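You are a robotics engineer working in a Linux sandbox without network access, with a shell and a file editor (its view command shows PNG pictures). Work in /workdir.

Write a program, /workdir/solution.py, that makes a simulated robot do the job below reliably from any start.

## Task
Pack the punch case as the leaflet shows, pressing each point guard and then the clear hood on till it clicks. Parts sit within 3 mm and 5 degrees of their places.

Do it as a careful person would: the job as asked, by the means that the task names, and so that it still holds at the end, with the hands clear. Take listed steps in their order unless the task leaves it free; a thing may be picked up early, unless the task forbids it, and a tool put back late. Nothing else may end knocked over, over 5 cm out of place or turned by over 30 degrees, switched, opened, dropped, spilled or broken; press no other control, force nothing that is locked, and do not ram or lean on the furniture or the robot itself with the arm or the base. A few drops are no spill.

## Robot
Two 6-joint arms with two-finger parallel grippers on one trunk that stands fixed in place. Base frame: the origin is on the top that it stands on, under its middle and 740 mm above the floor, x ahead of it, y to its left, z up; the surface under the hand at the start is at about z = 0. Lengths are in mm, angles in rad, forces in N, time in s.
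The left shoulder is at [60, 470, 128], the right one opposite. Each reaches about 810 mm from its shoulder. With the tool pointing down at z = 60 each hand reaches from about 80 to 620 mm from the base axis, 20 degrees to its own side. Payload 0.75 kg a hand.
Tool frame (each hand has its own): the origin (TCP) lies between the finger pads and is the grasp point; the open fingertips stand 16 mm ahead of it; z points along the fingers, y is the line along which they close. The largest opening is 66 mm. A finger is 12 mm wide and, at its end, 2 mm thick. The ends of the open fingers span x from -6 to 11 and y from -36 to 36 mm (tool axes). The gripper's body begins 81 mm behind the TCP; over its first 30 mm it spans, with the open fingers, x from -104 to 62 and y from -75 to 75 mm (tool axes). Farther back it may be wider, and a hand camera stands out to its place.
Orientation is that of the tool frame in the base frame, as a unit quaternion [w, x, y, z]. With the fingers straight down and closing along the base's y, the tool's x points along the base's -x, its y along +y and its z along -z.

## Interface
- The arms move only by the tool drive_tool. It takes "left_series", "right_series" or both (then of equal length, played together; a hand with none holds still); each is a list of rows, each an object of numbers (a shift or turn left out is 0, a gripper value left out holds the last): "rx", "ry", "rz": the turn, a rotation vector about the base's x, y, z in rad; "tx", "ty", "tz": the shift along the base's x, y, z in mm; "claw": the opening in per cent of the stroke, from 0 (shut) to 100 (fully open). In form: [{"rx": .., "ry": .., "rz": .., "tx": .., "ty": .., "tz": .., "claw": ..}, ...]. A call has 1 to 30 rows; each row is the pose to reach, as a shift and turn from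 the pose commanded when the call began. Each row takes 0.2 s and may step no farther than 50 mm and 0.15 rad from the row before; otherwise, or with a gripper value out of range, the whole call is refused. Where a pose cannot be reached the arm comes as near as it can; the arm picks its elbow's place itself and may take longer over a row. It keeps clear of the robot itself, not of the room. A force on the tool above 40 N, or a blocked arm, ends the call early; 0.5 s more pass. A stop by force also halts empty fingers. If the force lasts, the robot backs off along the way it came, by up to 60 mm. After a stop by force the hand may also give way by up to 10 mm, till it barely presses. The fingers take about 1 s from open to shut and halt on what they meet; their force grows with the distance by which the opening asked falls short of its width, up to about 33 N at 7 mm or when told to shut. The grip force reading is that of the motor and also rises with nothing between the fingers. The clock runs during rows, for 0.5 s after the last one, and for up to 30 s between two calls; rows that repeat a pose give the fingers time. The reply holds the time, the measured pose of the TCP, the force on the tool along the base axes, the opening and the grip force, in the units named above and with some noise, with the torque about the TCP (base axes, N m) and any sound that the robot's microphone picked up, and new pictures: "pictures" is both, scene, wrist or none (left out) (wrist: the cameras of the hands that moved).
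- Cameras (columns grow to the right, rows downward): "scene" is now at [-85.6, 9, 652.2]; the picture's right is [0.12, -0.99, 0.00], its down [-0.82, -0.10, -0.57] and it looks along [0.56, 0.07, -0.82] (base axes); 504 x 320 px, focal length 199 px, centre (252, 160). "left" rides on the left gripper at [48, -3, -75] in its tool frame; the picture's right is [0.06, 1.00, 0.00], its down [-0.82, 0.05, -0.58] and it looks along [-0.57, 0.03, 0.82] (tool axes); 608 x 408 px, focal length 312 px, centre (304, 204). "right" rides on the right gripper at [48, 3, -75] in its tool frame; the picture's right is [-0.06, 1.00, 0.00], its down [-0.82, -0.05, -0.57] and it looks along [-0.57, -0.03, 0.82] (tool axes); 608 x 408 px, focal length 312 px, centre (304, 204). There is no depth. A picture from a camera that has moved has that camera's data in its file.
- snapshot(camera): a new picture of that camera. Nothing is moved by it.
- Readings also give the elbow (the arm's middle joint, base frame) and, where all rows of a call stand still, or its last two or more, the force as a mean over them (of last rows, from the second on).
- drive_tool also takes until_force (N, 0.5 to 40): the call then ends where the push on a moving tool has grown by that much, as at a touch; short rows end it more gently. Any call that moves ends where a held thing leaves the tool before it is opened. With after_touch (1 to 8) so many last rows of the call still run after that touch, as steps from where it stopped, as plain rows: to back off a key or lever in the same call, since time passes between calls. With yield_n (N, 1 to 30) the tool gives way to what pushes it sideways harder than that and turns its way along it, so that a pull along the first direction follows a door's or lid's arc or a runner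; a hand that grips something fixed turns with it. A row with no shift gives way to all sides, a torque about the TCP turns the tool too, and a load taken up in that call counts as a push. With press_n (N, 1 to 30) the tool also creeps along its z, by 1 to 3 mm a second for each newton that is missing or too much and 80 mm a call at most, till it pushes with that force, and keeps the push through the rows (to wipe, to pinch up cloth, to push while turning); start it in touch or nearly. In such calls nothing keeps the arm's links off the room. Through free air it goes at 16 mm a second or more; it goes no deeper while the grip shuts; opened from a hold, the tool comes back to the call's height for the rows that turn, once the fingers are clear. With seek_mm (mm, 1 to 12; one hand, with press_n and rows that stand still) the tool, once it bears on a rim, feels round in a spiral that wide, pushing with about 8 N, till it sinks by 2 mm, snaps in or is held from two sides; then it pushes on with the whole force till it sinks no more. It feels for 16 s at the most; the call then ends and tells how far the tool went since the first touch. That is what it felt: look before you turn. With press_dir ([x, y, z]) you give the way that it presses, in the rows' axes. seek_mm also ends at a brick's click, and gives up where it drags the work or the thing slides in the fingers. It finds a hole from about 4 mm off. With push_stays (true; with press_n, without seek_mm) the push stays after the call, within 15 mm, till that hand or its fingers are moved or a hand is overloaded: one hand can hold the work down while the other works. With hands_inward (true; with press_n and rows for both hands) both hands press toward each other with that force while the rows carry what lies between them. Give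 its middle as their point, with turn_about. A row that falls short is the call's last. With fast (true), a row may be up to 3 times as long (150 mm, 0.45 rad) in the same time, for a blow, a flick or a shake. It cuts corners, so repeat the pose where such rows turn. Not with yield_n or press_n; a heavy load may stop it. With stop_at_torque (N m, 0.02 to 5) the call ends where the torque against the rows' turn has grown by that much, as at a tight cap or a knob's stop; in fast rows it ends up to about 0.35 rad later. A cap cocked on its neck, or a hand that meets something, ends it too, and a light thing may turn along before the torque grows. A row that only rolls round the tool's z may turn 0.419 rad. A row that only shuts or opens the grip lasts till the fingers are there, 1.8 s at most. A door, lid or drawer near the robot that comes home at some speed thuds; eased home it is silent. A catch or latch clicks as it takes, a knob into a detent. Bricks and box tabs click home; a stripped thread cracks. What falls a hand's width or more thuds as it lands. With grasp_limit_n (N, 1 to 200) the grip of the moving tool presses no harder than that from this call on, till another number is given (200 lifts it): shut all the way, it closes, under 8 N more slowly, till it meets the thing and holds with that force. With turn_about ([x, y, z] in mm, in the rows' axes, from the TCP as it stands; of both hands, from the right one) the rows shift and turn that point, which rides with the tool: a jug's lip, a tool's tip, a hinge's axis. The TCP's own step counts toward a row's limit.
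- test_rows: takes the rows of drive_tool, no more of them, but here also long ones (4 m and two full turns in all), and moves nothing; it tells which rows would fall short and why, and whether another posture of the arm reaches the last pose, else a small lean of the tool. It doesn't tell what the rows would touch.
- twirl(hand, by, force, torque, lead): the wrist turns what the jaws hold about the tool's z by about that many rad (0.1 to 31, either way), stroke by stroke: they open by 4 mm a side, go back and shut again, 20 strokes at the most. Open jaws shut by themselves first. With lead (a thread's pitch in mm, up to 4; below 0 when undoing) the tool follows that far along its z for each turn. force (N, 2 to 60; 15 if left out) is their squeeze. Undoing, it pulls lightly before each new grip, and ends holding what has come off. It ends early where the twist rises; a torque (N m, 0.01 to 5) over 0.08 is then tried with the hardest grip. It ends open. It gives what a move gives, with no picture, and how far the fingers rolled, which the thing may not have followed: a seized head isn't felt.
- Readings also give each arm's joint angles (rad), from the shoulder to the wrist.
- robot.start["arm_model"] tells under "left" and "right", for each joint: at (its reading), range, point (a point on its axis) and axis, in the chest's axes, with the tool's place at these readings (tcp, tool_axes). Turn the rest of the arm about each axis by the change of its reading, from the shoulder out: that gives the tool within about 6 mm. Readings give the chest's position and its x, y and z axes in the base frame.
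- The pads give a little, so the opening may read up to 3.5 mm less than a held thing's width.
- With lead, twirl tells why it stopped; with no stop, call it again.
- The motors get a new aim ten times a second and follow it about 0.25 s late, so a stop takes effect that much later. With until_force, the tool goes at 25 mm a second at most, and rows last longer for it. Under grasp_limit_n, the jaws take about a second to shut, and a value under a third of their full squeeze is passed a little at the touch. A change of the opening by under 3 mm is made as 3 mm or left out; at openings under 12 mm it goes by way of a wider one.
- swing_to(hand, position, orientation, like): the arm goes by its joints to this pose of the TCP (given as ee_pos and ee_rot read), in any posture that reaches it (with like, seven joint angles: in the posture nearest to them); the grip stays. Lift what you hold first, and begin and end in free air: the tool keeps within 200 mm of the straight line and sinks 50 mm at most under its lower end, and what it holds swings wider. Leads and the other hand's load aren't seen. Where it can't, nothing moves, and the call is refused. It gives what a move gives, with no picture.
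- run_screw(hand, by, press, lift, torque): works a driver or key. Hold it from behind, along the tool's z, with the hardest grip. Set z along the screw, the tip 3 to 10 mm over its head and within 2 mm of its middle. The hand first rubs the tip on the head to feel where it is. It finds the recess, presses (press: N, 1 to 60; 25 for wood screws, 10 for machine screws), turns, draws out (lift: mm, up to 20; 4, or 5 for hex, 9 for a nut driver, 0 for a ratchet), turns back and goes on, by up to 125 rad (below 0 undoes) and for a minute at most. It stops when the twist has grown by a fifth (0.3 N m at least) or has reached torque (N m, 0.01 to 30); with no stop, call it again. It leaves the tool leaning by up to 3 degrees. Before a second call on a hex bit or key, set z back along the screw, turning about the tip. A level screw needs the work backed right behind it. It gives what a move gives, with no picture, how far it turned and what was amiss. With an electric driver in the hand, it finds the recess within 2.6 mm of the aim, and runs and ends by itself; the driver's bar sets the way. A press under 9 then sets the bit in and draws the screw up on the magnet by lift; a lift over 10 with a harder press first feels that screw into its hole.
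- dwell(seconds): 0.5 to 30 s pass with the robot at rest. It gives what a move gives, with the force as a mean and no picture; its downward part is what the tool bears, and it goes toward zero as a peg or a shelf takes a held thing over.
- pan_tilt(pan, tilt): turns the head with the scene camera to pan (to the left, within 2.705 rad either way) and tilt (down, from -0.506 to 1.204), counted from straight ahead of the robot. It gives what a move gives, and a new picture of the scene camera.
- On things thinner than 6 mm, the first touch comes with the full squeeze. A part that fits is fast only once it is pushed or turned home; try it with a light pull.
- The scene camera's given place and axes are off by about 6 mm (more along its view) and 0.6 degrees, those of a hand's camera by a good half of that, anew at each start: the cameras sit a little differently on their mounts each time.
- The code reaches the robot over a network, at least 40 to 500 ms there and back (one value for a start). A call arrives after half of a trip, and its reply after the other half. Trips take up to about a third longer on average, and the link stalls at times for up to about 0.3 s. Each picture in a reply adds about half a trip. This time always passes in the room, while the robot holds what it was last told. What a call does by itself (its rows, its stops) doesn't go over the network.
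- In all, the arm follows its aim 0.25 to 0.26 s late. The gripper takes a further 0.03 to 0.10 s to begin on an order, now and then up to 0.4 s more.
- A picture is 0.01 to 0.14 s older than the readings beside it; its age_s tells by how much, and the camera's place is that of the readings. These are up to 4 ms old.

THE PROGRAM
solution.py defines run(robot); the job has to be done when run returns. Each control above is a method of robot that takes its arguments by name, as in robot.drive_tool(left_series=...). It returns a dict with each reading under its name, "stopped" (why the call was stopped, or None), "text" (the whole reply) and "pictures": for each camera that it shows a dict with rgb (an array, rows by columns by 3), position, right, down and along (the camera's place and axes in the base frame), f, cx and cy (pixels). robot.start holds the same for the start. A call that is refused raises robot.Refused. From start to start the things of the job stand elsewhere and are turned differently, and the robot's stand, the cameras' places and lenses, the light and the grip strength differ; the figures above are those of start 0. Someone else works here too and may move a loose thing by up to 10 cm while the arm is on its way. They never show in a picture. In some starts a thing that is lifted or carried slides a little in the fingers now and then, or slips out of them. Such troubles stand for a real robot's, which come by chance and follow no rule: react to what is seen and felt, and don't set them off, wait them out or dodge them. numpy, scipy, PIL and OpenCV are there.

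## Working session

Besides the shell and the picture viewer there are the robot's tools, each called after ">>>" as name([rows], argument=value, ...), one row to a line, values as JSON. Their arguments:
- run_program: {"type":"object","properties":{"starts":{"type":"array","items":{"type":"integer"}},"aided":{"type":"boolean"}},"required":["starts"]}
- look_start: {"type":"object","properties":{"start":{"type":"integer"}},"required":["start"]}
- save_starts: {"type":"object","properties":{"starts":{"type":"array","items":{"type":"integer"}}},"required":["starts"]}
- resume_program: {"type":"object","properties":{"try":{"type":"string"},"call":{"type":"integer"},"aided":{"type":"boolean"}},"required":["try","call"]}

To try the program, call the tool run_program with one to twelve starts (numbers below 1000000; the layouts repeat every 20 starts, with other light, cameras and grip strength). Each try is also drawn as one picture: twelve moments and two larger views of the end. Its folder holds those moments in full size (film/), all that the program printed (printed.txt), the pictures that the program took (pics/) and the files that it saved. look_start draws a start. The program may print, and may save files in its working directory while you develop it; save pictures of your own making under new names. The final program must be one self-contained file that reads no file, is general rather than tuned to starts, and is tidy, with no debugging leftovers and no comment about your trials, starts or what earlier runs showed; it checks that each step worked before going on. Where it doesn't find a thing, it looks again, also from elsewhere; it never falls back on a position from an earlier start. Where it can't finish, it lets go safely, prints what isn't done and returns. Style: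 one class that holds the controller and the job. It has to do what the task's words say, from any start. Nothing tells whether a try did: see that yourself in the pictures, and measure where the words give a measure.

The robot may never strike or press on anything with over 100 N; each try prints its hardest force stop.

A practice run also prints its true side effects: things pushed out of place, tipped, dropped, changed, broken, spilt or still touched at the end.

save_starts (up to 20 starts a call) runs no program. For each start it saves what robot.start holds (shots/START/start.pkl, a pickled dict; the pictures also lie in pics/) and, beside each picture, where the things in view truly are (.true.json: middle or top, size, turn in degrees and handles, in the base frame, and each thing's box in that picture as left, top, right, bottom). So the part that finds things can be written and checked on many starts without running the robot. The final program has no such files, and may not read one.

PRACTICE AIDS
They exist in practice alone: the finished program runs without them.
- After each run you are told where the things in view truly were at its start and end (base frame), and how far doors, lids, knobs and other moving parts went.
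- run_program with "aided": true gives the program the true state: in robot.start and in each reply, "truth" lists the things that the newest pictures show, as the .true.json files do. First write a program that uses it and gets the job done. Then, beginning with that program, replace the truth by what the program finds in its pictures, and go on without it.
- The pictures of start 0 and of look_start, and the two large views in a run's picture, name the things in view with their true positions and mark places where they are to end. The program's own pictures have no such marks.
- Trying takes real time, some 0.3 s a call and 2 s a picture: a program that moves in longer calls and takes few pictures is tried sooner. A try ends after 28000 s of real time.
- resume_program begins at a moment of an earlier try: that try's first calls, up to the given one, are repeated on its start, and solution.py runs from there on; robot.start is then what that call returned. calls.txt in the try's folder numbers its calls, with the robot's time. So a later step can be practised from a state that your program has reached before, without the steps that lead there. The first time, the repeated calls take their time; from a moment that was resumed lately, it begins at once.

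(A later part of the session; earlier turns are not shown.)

```bash
cd /workdir; cat src/a_head.py src/b_geom.py src/c_view.py src/d_room.py
```

```text
"""Packs the punch case: six punches, six point guards, the canister, then the clear hood.

Lengths are in mm. The world frame lies on the table under the middle of the case's foot,
x away from the robot, y along the row of holes, z up. Both arms are calibrated against the
board and the foot from their own pictures, and every part is measured again just before it
is taken, while it is held, and after it is let go.
"""
from types import SimpleNamespace as Bag

import cv2
import numpy as np
from scipy.spatial.transform import Rotation

HANDS = ("left", "right")
UP = np.array([0.0, 0.0, 1.0])
DEG = np.pi / 180


# ---------------------------------------------------------------- geometry

def norm(v):
    return np.linalg.norm(v, axis=-1)


def unit(v):
    v = np.asarray(v, float)
    return v / np.maximum(norm(v)[..., None], 1e-12)


def cross(a, b):
    a, b = np.asarray(a), np.asarray(b)
    return np.stack([a[..., 1] * b[..., 2] - a[..., 2] * b[..., 1],
                     a[..., 2] * b[..., 0] - a[..., 0] * b[..., 2],
                     a[..., 0] * b[..., 1] - a[..., 1] * b[..., 0]], -1)


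def turn(vector):
    """Rotation matrices of rotation vectors."""
    vector = np.asarray(vector, float)
    skew = cross(np.eye(3), unit(vector)[..., None, :])
    size = norm(vector)[..., None, None]
    return np.eye(3) + np.sin(size) * skew + (1 - np.cos(size)) * skew @ skew


def turn_of(matrix):
    return Rotation.from_matrix(matrix).as_rotvec()


def back(matrix):
    return np.swapaxes(matrix, -1, -2)


def apply(matrix, vector):
    return (matrix @ np.asarray(vector, float)[..., None])[..., 0]


def angle(a, b):
    return np.arccos(np.clip((unit(a) * unit(b)).sum(-1), -1, 1))


def spin(a, i, j):
    """Rotations by a that take base axis i towards base axis j."""
    matrix = np.zeros(np.shape(a) + (3, 3))
    matrix[..., 3 - i - j, 3 - i - j] = 1
    matrix[..., i, i] = matrix[..., j, j] = np.cos(a)
    matrix[..., j, i], matrix[..., i, j] = np.sin(a), -np.sin(a)
    return matrix


def rot_x(a):
    return spin(a, 1, 2)


def rot_y(a):
    return spin(a, 2, 0)


def rot_z(a):
    return spin(a, 0, 1)


def heading(a):
    return rot_z(a)[..., 0]


def tool_axes(yaw, lean=0.0):
    """Tool pointing down, its camera behind it as seen along yaw; lean tips it towards yaw."""
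    return rot_z(yaw) @ np.diag([-1.0, 1.0, -1.0]) @ rot_y(-np.asarray(lean))


def align(a, b):
    """The shortest rotation that takes direction a to direction b."""
    return turn(unit(cross(a, b)) * angle(a, b)[..., None])


def frame_of(axis):
    """Axes whose z is the given direction; y is level unless z is about upright."""
    y = unit(cross(np.where(np.abs(axis[..., 2:]) < 0.95, UP, [-1.0, 0, 0]), axis))
    return np.stack([cross(y, axis), y, axis], -1)


def grid(*values):
    """All combinations of the values, as one flat array for each."""
    return [v.ravel() for v in np.meshgrid(*values, indexing="ij")]


# ---------------------------------------------------------------- the arms

SIDE = {"left": -1.0, "right": 1.0}
JOINT_LOW = np.array([-2.9, -1.7, 0.3, -2.9, 0.3, -2.95])
JOINT_HIGH = np.array([2.9, 1.15, 2.9, 2.9, 2.12, 2.95])
UPPER_ARM = np.array([59.55, 0.0, 300.0])
FOREARM, HAND_LENGTH = 300.0, 199.8
STROKE = 66.0
# What a calibration holds: joint offsets, turn and shift of the shoulder, and of the camera.
CALIBRATION_SPREAD = np.r_[np.array([1.2, 1, 1, 3, 2, 3]) * DEG, [0.5 * DEG] * 3, 12, 12, 3,
                           [0.35 * DEG] * 3, 3, 3, 3]


def shoulder(hand):
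    return np.array([60.0, -470.0 * SIDE[hand], 128.0])


def forward(hand, q):
    """The arm in the base frame at these readings: tool, elbow, wrist and the joints' lines."""
    s, q = SIDE[hand], np.moveaxis(q, -1, 0)
    waist = rot_z(s * q[0])
    upper = waist @ rot_y(q[1])
    fore = upper @ rot_y(q[2])
    rolled = fore @ rot_z(s * q[3])
    axes = rolled @ rot_y(q[4]) @ rot_z(s * q[5])
    elbow = shoulder(hand) + upper @ UPPER_ARM
    wrist = elbow + FOREARM * fore[..., 2]
    lines = [s * waist[..., 2], waist[..., 1], waist[..., 1], s * fore[..., 2], rolled[..., 1], s * axes[..., 2]]
    return Bag(tcp=wrist + HAND_LENGTH * axes[..., 2], axes=axes, elbow=elbow, wrist=wrist,
               lines=np.stack(lines, -2))


def jacobian(hand, q):
    a, top = forward(hand, q), shoulder(hand)
    return np.vstack([cross(a.lines, a.tcp - [top, top, a.elbow, a.wrist, a.wrist, a.wrist]).T, a.lines.T])


def inverse(hand, tcp, axes):
    """Joint angles with the elbow up and the wrist bent forward; NaN out of reach."""
    s = SIDE[hand]
    w = tcp - HAND_LENGTH * axes[..., 2] - shoulder(hand)
    upper, kink = norm(UPPER_ARM), np.arctan2(UPPER_ARM[0], UPPER_ARM[2])
    c = (norm(w) ** 2 - upper ** 2 - FOREARM ** 2) / (2 * upper * FOREARM)
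    bend, waist = np.arccos(np.where(np.abs(c) < 1, c, np.nan)), np.arctan2(w[..., 1], w[..., 0])
    lift = (np.arctan2(norm(w[..., :2]), w[..., 2]) - kink
            - np.arctan2(FOREARM * np.sin(bend), upper + FOREARM * c))
    m = back(rot_z(waist) @ rot_y(lift + bend + kink)) @ axes
    return np.stack([s * waist, lift, bend + kink, s * np.arctan2(m[..., 1, 2], m[..., 0, 2]),
                     np.arccos(np.clip(m[..., 2, 2], -1, 1)), s * np.arctan2(m[..., 2, 1], -m[..., 2, 0])], -1)


def joint_room(q):
    """How far the joints are from the ends of their working range; negative beyond."""
    return np.nan_to_num(np.minimum(q - JOINT_LOW, JOINT_HIGH - q).min(-1), nan=-9)


def read_joints(hand, reply):
    """The joint angles, sharpened by the finer reading of the tool's pose."""
    q = np.delete(np.array(reply[hand + "_joint angles"], float), 2)
    w, x, y, z = reply[hand + "_ee_rot"]
    a = forward(hand, q)
    miss = np.r_[reply[hand + "_ee_pos"] - a.tcp, turn_of(Rotation.from_quat([x, y, z, w]).as_matrix() @ a.axes.T)]
    weight = 1 / np.array([0.08] * 3 + [0.0007] * 3)
    j = jacobian(hand, q) * weight[:, None]
    return q + np.linalg.solve(j.T @ j + np.eye(6) / 0.0006 ** 2, j.T @ (miss * weight))


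def true_arm(arm, q, fit=None):
    """Where tool, elbow and wrist truly are in the world when the joints read q."""
    fit = arm.fit if fit is None else fit
    a, top = forward(arm.hand, q + fit[:6]), shoulder(arm.hand)
    axes, origin = arm.world.axes.T @ turn(fit[6:9]), (top + fit[9:12] - arm.world.origin) @ arm.world.axes
    tcp, elbow, wrist = (origin + (p - top) @ axes.T for p in (a.tcp, a.elbow, a.wrist))
    return Bag(tcp=tcp, axes=axes @ a.axes, elbow=elbow, wrist=wrist, shoulder=origin)


def true_camera(arm, q, fit=None):
    fit = arm.fit if fit is None else fit
    a = true_arm(arm, q, fit)
    return a.tcp + a.axes @ (arm.lens_at + fit[15:18]), a.axes @ arm.lens_axes @ turn(fit[12:15])


def joints_for(arm, tcp, axes):
    """The readings at which the tool truly has this pose in the world; NaN out of reach."""
    tip, top = turn(arm.fit[6:9]), shoulder(arm.hand)
    in_base = tcp @ arm.world.axes.T + arm.world.origin
    return inverse(arm.hand, top + (in_base - top - arm.fit[9:12]) @ tip, tip.T @ arm.world.axes @ axes) - arm.fit[:6]


def camera_slope(arm, q):
    """How the camera's turn and place change with each number of the calibration."""
    at, axes = true_camera(arm, q)
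    slope = np.zeros((6, 18))
    for k, step in enumerate(CALIBRATION_SPREAD * 1e-3):
        at2, axes2 = true_camera(arm, q, arm.fit + np.eye(18)[k] * step)
        m = axes2 @ axes.T
        slope[:, k] = np.r_[m[2, 1], m[0, 2], m[1, 0], at2 - at] / step
    return slope


# How far a moving joint trails its aim, the least step it can make, and how its landing scatters.
FRICTION = np.array([2.3, 13.5, 7.0, 2.2, 3.2, 2.5]) * 1e-3
LEAST_STEP = np.array([4.5, 0.0, 0.0, 4.5, 4.5, 4.5]) * 1e-3
SCATTER = np.array([1.5, 0.7, 0.7, 1.5, 1.5, 2.0]) * 1e-3
STIFFNESS = np.array([43, 265, 227, 10.4, 37, 10.4]) * 1e3
# How far each joint gives under the weight of the bracket, the hand, the forearm and the upper arm.
GIVE = np.array([[0, 0, 0, 0], [0, 1.5, 13, 20], [0, 1.5, 5, 0],
                 [-1, 8, 0, 0], [-1, 6.5, 0, 0], [-8, 0, 0, 0]]) * 1e-3


def droop(hand, q):
    """How far the aims must lie from the joints to carry the links."""
    a = forward(hand, q)
    levers = np.stack([a.axes[..., 0], a.axes[..., 2], unit(a.wrist - a.elbow), unit(a.elbow - shoulder(hand))], -2)
    return (a.lines @ back(cross(levers, UP)) * GIVE).sum(-1)


def paced(hand, start, end, step=38.0):
    """Rows on the straight line between two sets of joint angles, easing in and out."""
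    share = np.linspace(0, 1, 25)
    a = forward(hand, start + (end - start) * share[:, None])
    rows = np.maximum(norm(np.diff(a.tcp, axis=0)) / step, norm(turn_of(a.axes[1:] @ back(a.axes[:-1]))) / 0.095)
    rows = np.r_[0, np.cumsum(np.maximum(rows, np.abs(end - start).max() / 24 / 0.12) + 1e-9)]
    count = int(np.ceil(rows[-1])) + 3
    speed = np.minimum(np.minimum(np.arange(count) + 1, count - np.arange(count)), 4)
    return start + (end - start) * np.interp(np.cumsum(speed) / speed.sum() * rows[-1], rows, share)[:, None]


def best_nudge(slope, miss, scatter):
    """The joint steps that are likely to leave the least of a miss, moving only the joints worth it."""
    best = (np.inf, None)
    for code in range(1, 64):
        free, steps = (code >> np.arange(6)) & 1 > 0, np.zeros(6)
        cost = (norm(slope.T * scatter[:, None])[free] ** 2).sum()
        for _ in range(2):
            some = slope[:, free]
            steps[free] = np.linalg.solve(some.T @ some + 100 * np.eye(free.sum()),
                                          some.T @ (miss - slope[:, ~free] @ steps[~free]))
            short = free & (np.abs(steps) < LEAST_STEP)
            steps[short] = np.copysign(LEAST_STEP, steps)[short]
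            free = free & ~short
        best = min(best, (cost + norm(miss - slope @ steps) ** 2, steps), key=lambda pair: pair[0])
    return best[1]


# ---------------------------------------------------------------- pictures

def project(view, points):
    local = (np.asarray(points, float) - view.at) @ view.axes
    return local[..., :2] / np.maximum(local[..., 2:], 1e-3) * view.f + view.centre


def depth(view, points):
    return (np.asarray(points, float) - view.at) @ view.axes[:, 2]


def ray(view, pixel):
    flat = (np.asarray(pixel, float) - view.centre) / view.f
    return np.concatenate([flat, np.ones(flat.shape[:-1] + (1,))], -1) @ view.axes.T


def on_level(view, pixel, z):
    way = ray(view, pixel)
    return view.at + way * (z - view.at[2]) / np.minimum(way[..., 2:], -1e-3)


def sample(image, pixels):
    """The image's values at pixels of any shape."""
    flat = np.asarray(pixels, np.float32).reshape(-1, 2)
    rows = -(-len(flat) // 1024)
    if rows == 0:
        return np.zeros(pixels.shape[:-1] + image.shape[2:], image.dtype)
    grid = np.zeros((rows * 1024, 2), np.float32)
    grid[:len(flat)] = np.clip(flat, -9, 9999)
    out = cv2.remap(image, grid.reshape(rows, 1024, 2), None, cv2.INTER_LINEAR)
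    return out.reshape((-1,) + image.shape[2:])[:len(flat)].reshape(pixels.shape[:-1] + image.shape[2:])


def in_sight(view, pixels):
    """True where pixels lie in the picture and not behind the hand's own fingers."""
    return sample(view.clear, pixels) > 250


def visible(view, points, blockers=()):
    """True where the picture shows these points, as far as the robot and the blockers go."""
    seen = in_sight(view, project(view, points)) & (depth(view, points) > 20)
    for solid in (*view.blockers, *blockers):
        seen &= ~hides(solid, view.at, points)
    return seen


def new_view(picture):
    rgb = cv2.GaussianBlur(picture["rgb"].astype(np.float32) / 255, (0, 0), 0.7)
    clear = np.pad(np.full(np.subtract(rgb.shape[:2], 2), 255, np.uint8), 1)
    return Bag(rgb=rgb, clear=clear, blockers=[], f=picture["f"], at=np.array(picture["position"], float),
               centre=np.array([picture["cx"], picture["cy"]]) - 0.5,
               axes=Rotation.from_matrix(np.c_[picture["right"], picture["down"], picture["along"]]).as_matrix())


def finger_mask(arm, opening):
    """The part of a hand's picture that its own fingers leave clear."""
    lens = Bag(at=arm.lens_at + arm.fit[15:18], axes=arm.lens_axes @ turn(arm.fit[12:15]),
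               f=arm.lens.f, centre=arm.lens.centre)
    fingers = np.zeros_like(arm.lens.clear)
    for side in (-1, 1):
        corners = np.array([[(x, side * (opening / 2 + y), z) for x in (x0, x1) for y in (inner, outer)]
                            for z, x0, x1, inner, outer in FINGER])
        for pair in zip(corners, corners[1:]):
            cv2.fillConvexPoly(fingers, cv2.convexHull(np.int32(project(lens, np.vstack(pair)))), 255)
    size = 2 * int(4 + 6 * np.sqrt(arm.spread.diagonal()[15:].max())) + 1
    return arm.lens.clear & ~cv2.dilate(fingers, cv2.getStructuringElement(cv2.MORPH_ELLIPSE, (size, size)))


def normals_in(view, points, tangents):
    """Pixels of points on edges, and the unit normals of those edges in the picture."""
    pixels = project(view, points)
    way = unit(project(view, points + 0.1 * tangents) - pixels)
    return pixels, np.stack([way[:, 1], -way[:, 0]], 1)


def peaks(response, offsets):
    """For each row the place and height of its highest peak; height 0 if it is at an end."""
    rows, k = np.arange(len(response)), response[:, 1:-1].argmax(1) + 1
    a, b, c = response[rows, k - 1], response[rows, k], response[rows, k + 1]
    fine = np.clip(0.5 * (a - c) / np.minimum(a - 2 * b + c, -1e-9), -0.5, 0.5)
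    return offsets[k] + fine * (offsets[1] - offsets[0]), np.where((b >= a) & (b >= c), b, 0)


# ---------------------------------------------------------------- the board and the foot

BOARD_TOP, FOOT_TOP = 12.0, 42.0
HOLES = np.array([[0.0, 87.0 - 29.0 * k, FOOT_TOP] for k in range(7)])
RING_RADII, RING_WIDTH = (9.6, 9.6, 11.1, 11.1, 12.6, 12.6, 13.6), 2.8
RING, CREAM, BLUE = range(3)


def fixed_edges():
    """Points on the rings, and on the edges of stops, rack and board with the brighter side to the left.

    The outward direction is that of the upright face under an edge; zero where there is none.
    """
    rows = []
    for hole, radius in zip(HOLES, RING_RADII):
        for a in np.arange(30) * np.pi / 15:
            rows.append([*(hole + radius * heading(a)), *heading(a + np.pi / 2), 0, 0, 0, RING])

    def rectangle(x0, x1, y0, y1, z, kind, counts):
        corners = np.array([(x0, y0, z), (x1, y0, z), (x1, y1, z), (x0, y1, z)], float)
        for a, b, count in zip(corners, np.roll(corners, -1, 0), counts):
            for t in (np.arange(count) + 0.5) / max(count, 1):
                rows.append([*(a + (b - a) * t), *unit(b - a), *cross(unit(b - a), UP), kind])

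    rectangle(-109.72, 149.72, -289.72, 289.72, 11.0, BLUE, (26, 58, 26, 58))
    rectangle(-44.1, 44.1, 138.8, 271.2, 21.45, CREAM, (12, 20, 12, 20))
    rectangle(-37.5, 37.5, -66, 66, 16.45, CREAM, (0, 16, 0, 16))
    rectangle(-17, 17, -118.45, 118.45, 16.45, CREAM, (5, 0, 5, 0))
    rows = np.array(rows)
    return rows[:, :3], rows[:, 3:6], rows[:, 6:9], rows[:, 9].astype(int)


FIXED_EDGES = fixed_edges()


def edge_shades(rgb):
    """Three shades in which rings, cream and the blue board are brighter than what is round them."""
    r, g, b = np.moveaxis(rgb, -1, 0)
    return np.stack([np.maximum(np.maximum(r, g), b), r, 2 * (b - r) / (r + g + b + 0.15)], -1)


def edges_in(view, margin=0):
    points, tangents, outward, kinds = FIXED_EDGES
    face_shows = ((view.at - points) * outward).sum(1) > 0
    pixels = project(view, points)
    keep = (depth(view, points) > 25) & (np.abs(pixels - view.centre) < view.centre + margin).all(1)
    for solid in view.blockers:
        keep &= ~hides(solid, view.at, points)
    return points[keep], tangents[keep], kinds[keep], face_shows[keep]


def rough_turn(view, reach):
    """Turns the camera, by up to reach, to where the fixed edges meet most of the picture's."""
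    points, tangents, kinds, _ = edges_in(view, 30)
    points = points + (kinds == RING)[:, None] * cross(tangents, UP) * RING_WIDTH / 2
    normals = normals_in(view, points, tangents)[1]
    shades = edge_shades(view.rgb)
    soft = cv2.GaussianBlur(shades, (0, 0), 3.0 * view.f / 312)
    soft[..., RING] = cv2.GaussianBlur(shades[..., RING], (0, 0), 1.5 * view.f / 312)
    slopes = np.stack([cv2.Sobel(soft, -1, 1, 0), cv2.Sobel(soft, -1, 0, 1)], -1) * (view.clear > 250)[..., None, None]
    steps = np.arange(-reach, reach + 1e-6, 0.5 * DEG)
    turns = np.array([(a, b, c) for a in steps for b in steps for c in steps[len(steps) // 2 % 2::2]])
    tries = view.axes @ Rotation.from_rotvec(turns).as_matrix()
    scores = []
    for some in np.array_split(tries, len(tries) // 500 + 1):
        local = (points - view.at) @ some
        pixels = np.rint(local[..., :2] / local[..., 2:] * view.f + view.centre).astype(int)
        inside = ((pixels >= 0) & (pixels < view.clear.shape[::-1])).all(-1)
        pixels *= inside[..., None]
        meets = (slopes[pixels[..., 1], pixels[..., 0], kinds] * normals).sum(-1) * inside
        scores.append(np.clip(meets, -0.25, 0.25).sum(1))
    view.axes = tries[np.concatenate(scores).argmax()]


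def locate_camera(view, spread, reaches):
    """Fits the view's pose to the fixed edges, given the covariance of its turn and place.

    Returns the information that the picture holds on the pose, its pull away from the fitted
    pose, and the counts of edge points that agree and that were looked for.
    """
    at0, axes0, prior = view.at, view.axes, np.linalg.inv(spread)
    info, pull, agree, sought = np.zeros((6, 6)), np.zeros(6), 0, 0
    for reach in reaches:
        points, tangents, kinds, face_shows = edges_in(view)
        keep = ~face_shows | (reach > 3)
        points, tangents, kinds = points[keep], tangents[keep], kinds[keep]
        pixels, normals = normals_in(view, points, tangents)
        offsets = np.arange(-reach - 1, reach + 1.01, 0.5)
        lines = pixels[:, None] + normals[:, None] * offsets[:, None]
        seen = in_sight(view, lines).all(1)
        if seen.sum() < 8:
            break
        ring = kinds == RING
        rim = project(view, points + cross(tangents, UP) * RING_WIDTH / 2) - pixels
        rim = (ring * np.maximum(np.abs((rim * normals).sum(1)), 1.3))[:, None, None] * normals[:, None]
        rise, fall = (edge_shades(sample(view.rgb, lines + way * rim))[np.arange(len(kinds)), :, kinds] for way in (-1, 1))
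        shades = rise - ring[:, None] * fall
        shift, height = peaks(shades[:, 2:] - shades[:, :-2], offsets[1:-1])
        good = seen & (height > 0.02)
        points, normals, found = points[good], normals[good], (pixels + normals * shift[:, None])[good]
        for _ in range(3):
            miss = ((found - project(view, points)) * normals).sum(1)
            arm, z = points - view.at, depth(view, points)[:, None]
            flat = (project(view, points) - view.centre) / view.f
            grad = view.f / z * (np.c_[normals, -(normals * flat).sum(1)] @ view.axes.T)
            slope = np.c_[cross(grad, arm), -grad]
            weight = 1 / (1 + (miss / (0.25 * reach)) ** 2) / max(1.0, 0.5 * reach) ** 2
            info, pull = slope.T * weight @ slope, slope.T * weight @ miss
            away = np.r_[turn_of(view.axes @ axes0.T), view.at - at0]
            step = np.linalg.solve(info + prior, pull - prior @ away)
            view.axes, view.at = turn(step[:3]) @ view.axes, view.at + step[3:]
            pull = pull - info @ step
        agree, sought = int((np.abs(miss) < 0.8).sum()), int(seen.sum())
    return info, pull, agree, sought


def locate_world(view):
    """The world frame in the base frame, from a picture of the scene camera; None if not found."""
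    x, y = np.arange(-160, 700, 4.0), np.arange(-600, 600, 4.0)
    points = np.stack(grid(x, y, [BOARD_TOP]), -1).reshape(len(x), len(y), 3)
    blue = np.clip(edge_shades(sample(view.rgb, project(view, points)))[..., BLUE] / 0.2, -1, 1)
    u, v = np.arange(-240, 241, 4.0), np.arange(-360, 361, 4.0)
    around = np.stack(grid(u, v, [BOARD_TOP + 2]), -1).reshape(len(u), len(v), 3)
    best = (0.25, None, None)
    for yaw in np.arange(-30, 31, 1.5) * DEG:
        local = around @ rot_z(yaw)
        outside = gap_to(BOARD, local - 3 * UP)
        covered = np.minimum(gap_to(RACK, local), gap_to(BLOCK, local)) < 2
        pattern = np.where((outside < 0) & ~covered, 1.0, -1.0) * ((np.abs(outside) < 30) | covered)
        pattern[(gap_to(BOARD, local * [1, 1, 0] + 6 * UP) < 0) & (pattern == 0)] = 0.3
        match = cv2.matchTemplate(blue, pattern.astype(np.float32), cv2.TM_CCORR) / np.abs(pattern).sum()
        i, j = np.unravel_index(match.argmax(), match.shape)
        best = max(best, (match[i, j], np.array([x[i] - u[0], y[j] - v[0], 0]), yaw), key=lambda row: row[0])
    _, origin, yaw = best
    if origin is None:
        return None
    seen = Bag(**{**vars(view), "at": (view.at - origin) @ rot_z(yaw), "axes": rot_z(-yaw) @ view.axes})
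    spread = np.diag(np.r_[0.6 * DEG, 0.6 * DEG, 2 * DEG, 15, 15, 8] ** 2)
    agree, sought = locate_camera(seen, spread, (5, 4, 3, 2, 1.5))[2:]
    if agree < 60:
        return None
    to_base = view.axes @ seen.axes.T
    origin = view.at - to_base @ seen.at
    return Bag(origin=origin * [1, 1, 0], axes=rot_z(np.arctan2(to_base[1, 0], to_base[0, 0])))


PICTURE_JITTER = np.diag(np.r_[[0.0006] * 3, [0.15] * 3] ** 2)


def sight_of(arm, view):
    """Locates a hand's picture in the world. Returns what that tells of the arm, or None."""
    slope = camera_slope(arm, view.q)
    spread = slope @ arm.spread @ slope.T + PICTURE_JITTER
    doubt = np.sqrt(np.trace(spread[:3, :3]) + np.trace(spread[3:, 3:]) / 250 ** 2)
    at, axes = true_camera(arm, view.q)
    rough, found = doubt > 0.8 * DEG, []
    for shift in [(0, 0, 0), (1, 1, 0), (-1, 1, 0), (-1, -1, 0), (1, -1, 0)][:5 if rough else 1]:
        view.at, view.axes = at + shift * np.sqrt(spread.diagonal()[3:]), axes
        if rough:
            rough_turn(view, np.ceil(min(3 * doubt, 8 * DEG) / DEG) * DEG)
        reaches = (12, 10, 8, 6, 4, 3, 2, 1.5)[0 if rough else 3 if doubt > 0.3 * DEG else 5:]
        found.append((*locate_camera(view, spread, reaches), view.at, view.axes))
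        if found[-1][2] > 0.92 * found[-1][3]:
            break
    info, pull, agree, sought, view.at, view.axes = max(found, key=lambda result: result[2])
    view.agreement = (agree, sought)
    if agree < (120 if rough else 20) or agree < (0.72 if rough else 0.55) * sought:
        view.at, view.axes = at, axes
        return None
    soften = np.linalg.inv(np.eye(6) + info @ PICTURE_JITTER)
    return Bag(q=view.q, slope=slope, info=soften @ info, pull=soften @ pull, at=view.at, axes=view.axes)


def recalibrate(arm):
    """Fits the arm's calibration to all its located pictures; those that disagree count less."""
    q, slopes, infos, pulls, places, axes = (np.array([getattr(sight, name) for sight in arm.sights])
                                             for name in ("q", "slope", "info", "pull", "at", "axes"))
    for attempt in range(4):
        at, fitted = true_camera(arm, q)
        miss = np.c_[turn_of(axes @ back(fitted)), places - at]
        weights = 1 / (1 + (attempt > 0) * (apply(infos, miss) * miss).sum(1) / 30)
        arm.spread = np.linalg.inv(np.diag(CALIBRATION_SPREAD ** -2.0)
                                   + np.tensordot(weights, back(slopes) @ infos @ slopes, 1))
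        pull = weights @ apply(back(slopes), pulls + apply(infos, miss))
        arm.fit = arm.fit + arm.spread @ (pull - arm.fit / CALIBRATION_SPREAD ** 2)


# ---------------------------------------------------------------- what the arms may hit

def box(centre, half, axes=np.eye(3)):
    return Bag(centre=np.array(centre, float), half=np.array(half, float), axes=axes)


def rod(start, end, radius):
    start, end = np.array(start, float), np.array(end, float)
    return box((start + end) / 2, [radius, norm(end - start) / 2], frame_of(unit(end - start)))


def gap_to(solid, points):
    """Distance of points from a box or a rod; negative inside."""
    local = np.abs((points - solid.centre) @ solid.axes)
    if len(solid.half) == 2:
        local = np.stack([np.hypot(local[..., 0], local[..., 1]), local[..., 2]], -1)
    out = local - solid.half
    return norm(np.maximum(out, 0)) + np.minimum(out.max(-1), 0)


def hides(solid, eye, points):
    """True where the solid stands between the eye and the points."""
    half = solid.half if len(solid.half) == 3 else solid.half[[0, 0, 1]] * [0.9, 0.9, 1]
    start, way = (eye - solid.centre) @ solid.axes, (points - eye) @ solid.axes + 1e-9
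    near, far = (-np.sign(way) * half - start) / way, (np.sign(way) * half - start) / way
    return np.maximum(near.max(-1), 0) < np.minimum(far.min(-1), 1 - 1.5 / norm(way))


TABLE = box([0, 0, -50], [1000, 1000, 50])
BOARD = box([20, 0, 6], [130, 290, 6])
RACK = box([0, 205, 17], [44, 66, 5])
BLOCK = box([0, 0, 27], [21.5, 102.5, 15])
BACK_OF_TABLE = box([260, 0, 125], [20, 320, 156], rot_y(30 * DEG))
FLOORS = [TABLE, BOARD]
FIXTURES = FLOORS + [RACK, BLOCK, box([0, 0, 16], [29, 110, 4]),
                     box([0, 0, 14], [37.5, 67, 2.5]), box([0, 0, 14], [17.5, 118.5, 2.5])]


def robot_stand(world):
    """The camera's mast and the arms' feet."""
    rods = [([0, 0, 0], [0, 0, 110], 50), ([0, 0, 110], [-85, 0, 650], 36)]
    for x, y, _ in map(shoulder, HANDS):
        rods += [([x, y, 0], [x, y, 22], 105), ([x, y, 0], [x, y, 170], 66)]
    return [rod((a - world.origin) @ world.axes, (b - world.origin) @ world.axes, r) for a, b, r in rods]


# Sections of a finger in tool axes: z, its span in x, and its span in y beyond the pad's face.
FINGER = np.array([[15, -1, 9, 0, 2], [8, -3, 10, 0.5, 5], [0, -6, 11, 1.3, 8], [-10, -10, 13, 2.5, 13],
                   [-20, -14, 15, 4, 18], [-31, -18, 18, 5, 22], [-43, -23, 25, 6, 26],
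                   [-54, -26, 28, 7, 28], [-66, -20, 20, 7, 29]])
# Balls (x, y, z, radius) that cover the rail, the camera, the bracket and the wrist.
GRIPPER = np.array([[x, y, -86, 17] for x in (-9, 9) for y in (-64, -38, -13, 13, 38, 64)]
                   + [[50, 0, -82, 14], [30, 0, -88, 9], [-28, 0, -100, 20], [-58, 0, -128, 22]]
                   + [[-92, y, z, 24] for y in (-8, 8) for z in (-116, -136)]
                   + [[-5, 0, -118, 30], [0, 0, -160, 36], [0, 0, -200, 42]], float)


def finger_balls(opening):
    z, x0, x1, inner, outer = FINGER.T
    radius, y = (outer - inner) / 2, (opening + inner + outer) / 2
    return np.vstack([np.c_[x, side * y, z, radius] for side in (-1, 1)
                      for x in (x0 + 0.7 * radius, (x0 + x1) / 2, x1 - 0.7 * radius)])


def arm_balls(pose, tool_balls):
    """Centres and radii of the balls on the tool and along the forearm."""
    on_tool = pose.tcp[..., None, :] + tool_balls[:, :3] @ back(pose.axes)
    steps = np.linspace(0, 0.85, 6)[:, None]
    on_forearm = pose.elbow[..., None, :] + steps * (pose.wrist - pose.elbow)[..., None, :]
    return np.concatenate([on_tool, on_forearm], -2), np.r_[tool_balls[:, 3], 50, [38] * 5]


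def arm_solids(pose, opening):
    """The whole arm as a few boxes and rods."""
    blocks = [([0, 0, -86], [22, 78, 13]), ([40, 0, -83], [22, 9, 10]), ([-57, 0, -126], [58, 25, 31])]
    for side in (-1, 1):
        blocks += [([x, side * (opening / 2 + y), z], half) for x, y, z, half in
                   ((3, 5, 7, [9, 4.5, 9.5]), (0, 11, -16, [17, 10, 14]), (1, 17, -52, [27, 13, 22]))]
    solids = [box(pose.tcp + pose.axes @ at, half, pose.axes) for at, half in blocks]
    beyond = 35 * unit(pose.wrist - pose.elbow)
    return solids + [rod(pose.tcp - 98 * pose.axes[:, 2], pose.wrist, 36),
                     rod(pose.elbow - beyond, pose.wrist + beyond, 42), rod(pose.shoulder, pose.elbow, 55)]


def clearance(pose, tool_balls, solids, enough=40.0):
    """For each pose the arm's least distance from the solids and from its own forearm."""
    centres, radii = arm_balls(pose, tool_balls)
    least = np.full(centres.shape[:-2], enough)
    middle, span = pose.tcp - 90 * pose.axes[..., 2], (norm(tool_balls[:, :3] + 90 * UP) + tool_balls[:, 3]).max()
    for solid in solids:
        near = gap_to(solid, middle) < span + enough
        near |= (gap_to(solid, centres[..., -6:, :]) < 50 + enough).any(-1)
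        if near.any():
            least[near] = np.minimum(least[near], (gap_to(solid, centres[near]) - radii).min(-1))
    forearm = unit(pose.elbow - pose.wrist)[..., None, :]
    lumps = pose.tcp[..., None, :] + GRIPPER[:-3, :3] @ back(pose.axes) - pose.wrist[..., None, :]
    off_forearm = norm(lumps - forearm * np.maximum((lumps * forearm).sum(-1, keepdims=True), 0))
    own = (off_forearm - GRIPPER[:-3, 3] - 30).min(-1)
    return np.where(own < 0, np.minimum(least, own), least)
```

```bash
cd /workdir; cat src/m_motion.py src/p_hands.py
```

```text
# ---------------------------------------------------------------- the controller and the job

GAPE = 11.0
PARKED = np.array([0.5, -0.83, 2.0, 0.0, 1.9, 0.0])


class Stuck(Exception):
    """The step in hand cannot go on as planned."""


class Packer:
    """Drives both arms, keeps track of what lies where, and packs the case."""

    def __init__(self, robot):
        self.robot = robot
        self.random = np.random.default_rng(0)
        self.world = Bag(origin=np.zeros(3), axes=np.eye(3))
        self.arms = [self.new_arm(hand) for hand in HANDS]
        self.leaflet, self.hood, self.loose, self.packed = None, None, [], {}
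        self.views, self.clicks = [], 0

    def new_arm(self, hand):
        start = self.robot.start
        q, lens = read_joints(hand, start), new_view(start["pictures"][hand])
        a = forward(hand, q)
        return Bag(hand=hand, world=self.world, q=q, aim=q, aim_known=False, sag=np.zeros(6), way=np.zeros(6),
                   friction=FRICTION.copy(), opening=start[hand + "_opening"], held=None, hold=None,
                   gain=np.ones(3, np.float32), board_colours=[],
                   lens=lens, lens_at=(lens.at - a.tcp) @ a.axes, lens_axes=a.axes.T @ lens.axes,
                   fit=np.zeros(18), spread=np.diag(CALIBRATION_SPREAD ** 2), sights=[])

    def other(self, arm):
        return self.arms[arm is self.arms[0]]

    # ------------------------------------------------------------ moving

    def note(self, reply):
        """Takes in the readings of a reply."""
        for arm in self.arms:
            arm.q, arm.opening = read_joints(arm.hand, reply), reply[arm.hand + "_opening"]
        self.reply = reply

    def drive(self, aims, opening=None, pictures=None):
        """Plays rows of joint aims, given as (arm, rows) pairs. False if the call was stopped."""
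        done, count = 0, len(aims[0][1])
        while done < count:
            series, size = {}, 30
            for arm, rows in aims:
                now, then = forward(arm.hand, arm.aim), forward(arm.hand, rows[done:done + 30])
                series[arm.hand] = np.c_[then.tcp - now.tcp, turn_of(then.axes @ now.axes.T)]
                size = min(size, np.r_[norm(series[arm.hand][:, 3:]) > 2.0, True].argmax())
            options = {"pictures": pictures} if pictures and done + size == count else {}
            claw = {} if opening is None else {"claw": float(np.clip(100 * opening / STROKE, 0, 100))}
            for hand, rows in series.items():
                options[hand + "_series"] = [dict(zip(("tx", "ty", "tz", "rx", "ry", "rz"), row), **claw)
                                             for row in rows[:size].tolist()]
            self.note(self.robot.drive_tool(**options))
            done += size
            for arm, rows in aims:
                arm.aim = arm.q if self.reply["stopped"] else rows[done - 1]
                arm.aim_known &= not self.reply["stopped"]
            if self.reply["stopped"]:
                return False
        return True

    def leads(self, arm, path):
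        """Aims that lead each joint along the path against its friction, then let it rest."""
        steps, way = np.diff(np.vstack([arm.q, path]), axis=0), np.zeros((len(path) + 1, 6))
        for i, step in enumerate(steps):
            way[i + 1] = np.where(np.abs(step) > 2e-5, np.sign(step), way[i])
        path = np.vstack([arm.q, path, [path[-1]] * 3])
        lead = np.vstack([way[1], way[1:], way[-1], way[-1], np.zeros(6)]) * arm.friction
        return path + droop(arm.hand, path) + arm.sag + lead, way[-1]

    def follow(self, arm, path, free=True, **options):
        """Takes the joints along a path. In free air the miss at its end teaches the next move."""
        path = np.atleast_2d(path)
        (aims, way), far = self.leads(arm, path), np.abs(path[-1] - arm.q).max() > 0.15
        if not self.drive([(arm, aims)], **options):
            raise Stuck(self.reply["stopped"])
        if free:
            miss = np.clip(path[-1] - arm.q, -0.02, 0.02)
            arm.sag = np.clip(arm.sag + (0.8 if far else 0.6) * miss, -0.04, 0.04)
            turned = (way * arm.way < 0) & (not far)
            arm.friction = np.clip(arm.friction + 0.2 * miss * way * turned, 0.6 * FRICTION, 1.6 * FRICTION)
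        arm.way = np.where(way != 0, way, arm.way)

    def grip(self, arm, opening, **options):
        """Moves the fingers alone."""
        if not self.drive([(arm, np.array([arm.aim] * 3))], opening, **options):
            raise Stuck(self.reply["stopped"])

    def straight(self, arm, tcp, axes, step=6.0, start=None):
        """Joint rows that take the tool on a straight line."""
        now = true_arm(arm, arm.q if start is None else start)
        twist = turn_of(axes @ now.axes.T)
        count = int(max(norm(tcp - now.tcp) / step, norm(twist) / (0.01 * step))) + 1
        share = np.arange(1, count + 1)[:, None] / count
        return joints_for(arm, now.tcp + (tcp - now.tcp) * share, turn(twist * share) @ now.axes)

    def slide(self, arm, tcp, axes, step=6.0, **options):
        path = self.straight(arm, tcp, axes, step)
        if joint_room(path).min() < -0.08 or np.abs(np.diff(np.vstack([arm.q, path]), axis=0)).max() > 0.3:
            raise Stuck("out of reach")
        self.follow(arm, path, **options)

    def settle(self, arm, tcp, axes, point=np.zeros(3), level=0.5, height=1.0, tilt=1.2 * DEG, tries=8):
        """Nudges a point that rides with the tool to where it would be in this pose of the tool."""
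        weight = 1 / np.array([level, level, height, tilt, tilt, tilt])
        for attempt in range(tries + 1):
            now = true_arm(arm, arm.q)
            lever = now.axes @ point
            miss = np.r_[tcp + axes @ point - now.tcp - lever, turn_of(axes @ now.axes.T)] * weight
            worst = max(norm(miss[:2]), abs(miss[2]), norm(miss[3:]))
            if worst < 1 + 0.08 * attempt or attempt == tries:
                return worst
            shift, twist = np.split(jacobian(arm.hand, arm.q + arm.fit[:6]).T, 2, axis=1)
            shift, twist = shift @ self.world.axes, twist @ self.world.axes
            slope = np.c_[shift + cross(twist, lever), twist].T * weight[:, None]
            goal = arm.q + best_nudge(slope, miss, SCATTER)
            count = int(np.abs(goal - arm.q).max() / 0.02) + 1
            self.follow(arm, np.linspace(arm.q, goal, count + 1)[1:])

    # ------------------------------------------------------------ keeping clear

    def scenery(self, *without):
        """All solids but the arms, what they hold, and these things."""
        without += tuple(arm.held for arm in self.arms)
        things = [self.leaflet, self.hood, *self.loose, *self.packed.values()]
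        solids = FIXTURES + robot_stand(self.world) + ([] if self.leaflet else [BACK_OF_TABLE])
        return solids + [solid for thing in things if thing and not any(thing is other for other in without)
                         for solid in solids_of(thing)]

    def solids(self, arm, *without):
        """All that this arm has to keep clear of."""
        other = self.other(arm)
        solids = self.scenery(*without) + arm_solids(true_arm(other, other.q), other.opening)
        return solids + (solids_of(self.in_hand(other)) if other.held else [])

    def in_hand(self, arm):
        """The held thing, at the pose that the arm now gives it."""
        now = true_arm(arm, arm.q)
        arm.held.centre, arm.held.axes = now.tcp + now.axes @ arm.hold.centre, now.axes @ arm.hold.axes
        return arm.held

    def balls(self, arm, opening=None):
        """The balls that cover the hand and what it holds."""
        balls = [finger_balls(arm.opening if opening is None else opening), GRIPPER]
        return np.vstack(balls + ([held_balls(arm.held.kind, arm.hold.centre, arm.hold.axes)] if arm.held else []))

    def room(self, arm, q, balls=None, solids=None):
        """The arm's clearance at each of these joint angles; far below zero where it can't go."""
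        q = np.atleast_2d(q)
        least, able = np.full(len(q), -99.0), joint_room(q) > -0.08
        if able.any():
            least[able] = clearance(true_arm(arm, q[able]), self.balls(arm) if balls is None else balls,
                                    self.solids(arm) if solids is None else solids)
        return least

    def route(self, arm, goal, margin, opening=None):
        """Corners of a path in joint space that keeps the margin, except close to its ends."""
        balls, solids = self.balls(arm, max(arm.opening, opening or 0)), self.solids(arm)
        ends = np.array([arm.q, goal])
        tips, end_room = true_arm(arm, ends).tcp, self.room(arm, ends, balls, solids)

        def raised(q, height):
            return q - np.eye(6)[1] * height / max(norm((forward(arm.hand, q).tcp - shoulder(arm.hand))[:2]), 250)

        def tucked(q):
            return np.r_[q[0], -0.5, 1.6, 0.5 * q[3], 1.5, q[5]]

        def shortfall(corners):
            path = np.vstack([np.linspace(a, b, int(np.abs(b - a).max() / 0.05) + 3)
                              for a, b in zip([arm.q] + corners, corners)])
            away = norm(true_arm(arm, path).tcp[:, None] - tips)
            need = np.minimum(margin, (np.minimum(end_room, margin) - 1.5 + 0.25 * away).min(1))
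            return (need - self.room(arm, path, balls, solids)).max()

        vias = [[]] + [[raised(q, height) for q in some] for height in (45, 100, 170)
                       for some in ([arm.q], [goal], [arm.q, goal])]
        for height in (0, 60):
            vias += [[raised(arm.q, height), *some, raised(goal, height)]
                     for some in ([tucked((arm.q + goal) / 2)], [tucked(arm.q), tucked(goal)])]
        vias += [[raised(arm.q, 50), tucked((arm.q + goal) / 2) + self.random.normal(0, 0.4, 6), raised(goal, 50)]
                 for _ in range(25)]
        best = (0.5 * margin, None)
        for via in vias:
            best = min(best, (shortfall(via + [goal]), via + [goal]), key=lambda pair: pair[0])
            if best[0] <= 0:
                break
        return best[1]

    def travel(self, arm, goal, margin=16.0, opening=None, pictures=None):
        """Goes to the joint angles round everything, sending the other arm home if it is in the way."""
        corners, other = self.route(arm, goal, margin, opening), self.other(arm)
        if corners is None and np.abs(other.q - PARKED).max() > 0.2 and goal is not PARKED:
            self.travel(other, PARKED)
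            corners = self.route(arm, goal, margin, opening)
        if corners is None:
            raise Stuck("no way there")
        path = np.vstack([paced(arm.hand, a, b) for a, b in zip([arm.q] + corners, corners)])
        self.follow(arm, path, opening=opening, pictures=pictures if arm.aim_known else None)
        if not arm.aim_known:
            self.renew_aim(arm)
            self.follow(arm, goal, pictures=pictures)

    def renew_aim(self, arm):
        """Gives the arm an absolute aim, from which the rows of later calls count."""
        a = forward(arm.hand, arm.aim)
        x, y, z, w = Rotation.from_matrix(a.axes).as_quat().tolist()
        try:
            self.note(self.robot.swing_to(hand=arm.hand, position=a.tcp.tolist(), orientation=[w, x, y, z],
                                          like=np.insert(arm.aim, 2, 0).tolist()))
            arm.aim_known, arm.sag = not self.reply["stopped"], np.zeros(6)
        except self.robot.Refused:
            pass

    def park(self, arm):
        if np.abs(arm.q - PARKED).max() > 0.1:
            self.travel(arm, PARKED)

    # ------------------------------------------------------------ taking and putting

    def choices(self, part, pose):
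        """For both arms and every hold, how well the hand can have the part at this pose."""
        holds, solids = holds_of(part.kind), self.scenery(part)
        return [stances(arm, pose, holds, 2 * part.kind.radius + GAPE, solids) for arm in self.arms]

    def best_move(self, part, here, there):
        """The best way to take a part and set it down, given the choices at both ends; or None."""
        holds = holds_of(part.kind)
        worth = np.array([a.worth + b.worth + holds.worth for a, b in zip(here, there)])
        side, k = np.unravel_index(worth.argmax(), worth.shape)
        if worth[side, k] == -np.inf:
            return None
        return Bag(worth=worth[side, k], arm=self.arms[side], hold=Bag(centre=holds.centre[k], axes=holds.axes[k]),
                   take_roll=here[side].roll[k], put_roll=there[side].roll[k], room=(here[side].room[k], there[side].room[k]))

    def hover(self, arm, tcp, axes, **options):
        goal = joints_for(arm, tcp, axes)
        if joint_room(goal) < -0.08:
            raise Stuck("out of reach")
        if self.room(arm, goal)[0] < 25 and self.room(arm, goal, solids=arm_solids(true_arm(self.other(arm), self.other(arm).q), STROKE))[0] < 25:
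            self.park(self.other(arm))
        self.travel(arm, goal, **options)

    def take(self, part, move):
        """Grips the part and lifts it."""
        arm, width = move.arm, 2 * part.kind.radius
        planned = part.axes @ rot_z(move.take_roll)

        def grasp():
            return tool_for(part.centre, align(planned[:, 2], part.axes[:, 2]) @ planned, move.hold.centre, move.hold.axes)

        tcp, axes = grasp()
        top = (part.centre + skin_of(part.kind) @ part.axes.T)[:, 2].max()
        rise = max(top + 26 - tcp[2], 28)
        self.hover(arm, tcp + rise * way_out(axes), axes, opening=width + 24, pictures="wrist")
        view = self.view_from(arm)
        if not self.still_there(part, [view]):
            raise Stuck(f"the {part.kind.name} is not where it was")
        fit_pose(part, part.views + [view], self.rest_spread(part), (1.5, 1), self.scenery(part))
        tcp, axes = grasp()
        self.slide(arm, tcp + 0.6 * rise * way_out(axes), axes, opening=width + GAPE)
        self.settle(arm, tcp + 0.6 * rise * way_out(axes), axes, move.hold.centre, 1.5, 3, 2 * DEG)
        self.slide(arm, tcp + 3 * way_out(axes), axes)
        self.settle(arm, tcp, axes, move.hold.centre, 0.8, 0.7, 2 * DEG)
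        self.grip(arm, 0)
        self.grip(arm, 0)
        if not -4.5 < arm.opening - width < 2:
            raise Stuck(f"the fingers did not close on the {part.kind.name}")
        now = true_arm(arm, arm.q)
        axis = unit(part.axes[:, 2] @ now.axes * [1, 0, 1])
        arm.hold = Bag(centre=(part.centre - now.tcp) @ now.axes * [1, 0, 1],
                       axes=align(move.hold.axes[:, 2], axis) @ move.hold.axes)
        arm.held = part
        self.slide(arm, now.tcp + 40 * UP, now.axes, pictures="wrist")
        self.see_hold(arm, [self.view_from(arm)])

    def see_hold(self, arm, views):
        """Measures how the part sits in the fingers, from pictures taken in the present pose."""
        part, now = self.in_hand(arm), true_arm(arm, arm.q)
        pivot = now.tcp + now.axes @ [PAD_MIDDLE, 0, 8]
        dx, dz, swing = grid(*[np.arange(-8, 8.1, 2)] * 2, np.arange(-30, 31, 6) * DEG)
        swings = turn(swing[:, None] * now.axes[:, 1])
        centres = pivot + swings @ (part.centre - pivot) + np.c_[dx, 0 * dx, dz] @ now.axes.T
        scores = likeness(part.kind, centres, swings @ part.axes, views) - 0.004 * np.hypot(dx, dz) - 0.1 * np.abs(swing)
        blockers = self.scenery(part)
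        kept = fit_pose(Bag(**vars(part)), views, spread_of([0.7, 2, 0.7], [0.7, 0.5, 0.7], now.axes), (2, 1.5, 1), blockers)
        slid = Bag(**{**vars(part), "centre": centres[scores.argmax()], "axes": swings[scores.argmax()] @ part.axes})
        fit_pose(slid, views, spread_of([1.5, 6, 1.5], [3, 0.7, 3], now.axes), (2.5, 1.5, 1), blockers)
        best = slid if slid.support > kept.support + 0.05 else kept
        self.seen_hold = (kept, slid, part.centre.copy(), part.axes.copy())
        if best.support < 0.2:
            raise Stuck(f"the {part.kind.name} is not to be seen in the fingers")
        arm.hold = Bag(centre=(best.centre - now.tcp) @ now.axes, axes=now.axes.T @ best.axes)

    def watch(self, arm):
        """Pictures of the held part from its own hand and, from the side, from the other."""
        part, now = self.in_hand(arm), true_arm(arm, arm.q)
        own = unit(true_camera(arm, arm.q)[0] - part.centre)

        def merit(eyes):
            way = unit(eyes - part.centre)
            return norm(cross(way, own)) ** 2 * norm(way[:, :2]) * 200 / norm(eyes - part.centre)

        side = self.look_at([self.other(arm)], part, (170, 260), merit, 30)
        return [self.picture(arm)] + ([side] if side else [])

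    def lower(self, arm, depth, **options):
        """Lowers the tool by the shoulder alone, which moves most smoothly."""
        self.follow(arm, arm.q + np.linspace(0, 1, int(abs(depth) / 2.5) + 2)[1:, None] * self.dip(arm, arm.q, depth), **options)

    def dip(self, arm, q, depth):
        return np.eye(6)[1] * depth / -jacobian(arm.hand, q)[2, 1]

    def put(self, move, goal, entry, under=None):
        """Brings the held part to the goal from above; it first touches at the entry's height over it."""
        arm, part = move.arm, move.arm.held
        planned = goal.axes @ rot_z(move.put_roll) @ move.hold.axes.T

        def tool(height):
            axes = align(planned @ arm.hold.axes[:, 2], goal.axes[:, 2]) @ planned
            return goal.centre + height * UP - axes @ arm.hold.centre, axes

        def height():
            return self.in_hand(arm).centre[2] - goal.centre[2]

        self.hover(arm, *tool(entry + 28))
        self.slide(arm, *tool(entry + 7))
        for attempt in range(4):
            views = self.watch(arm)
            self.see_hold(arm, views)
            if under:
                fit_pose(under, views, spread_of([1, 1, 1], [0.7, 0.7, 0.3]), (2, 1.5, 1), self.scenery(under))
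                goal.centre[:2] = (under.centre + under.kind.half * under.axes[:, 2])[:2]
            q = joints_for(arm, *tool(entry))
            above = true_arm(arm, q - self.dip(arm, q, 3))
            foot = arm.hold.centre - part.kind.half * arm.hold.axes[:, 2]
            self.settle(arm, above.tcp, above.axes, foot, 0.35, 1.2, 1 * DEG)
            self.lower(arm, height() - entry + 8, free=False)
            if height() < entry - 4:
                break
            self.lower(arm, -9, free=False)
        else:
            raise Stuck(f"the {part.kind.name} does not go in")
        self.entered(arm, tool, height)

    def let_go(self, arm):
        """Opens the fingers a little and draws them up."""
        part, now = self.in_hand(arm), true_arm(arm, arm.q)
        arm.held = None
        self.follow(arm, arm.q, free=False)
        self.grip(arm, 2 * part.kind.radius + GAPE)
        top = (part.centre + skin_of(part.kind) @ part.axes.T)[:, 2].max()
        self.slide(arm, now.tcp + max(top + 30 - now.tcp[2], 30) * way_out(now.axes), now.axes, pictures="wrist")
        return self.view_from(arm)
```

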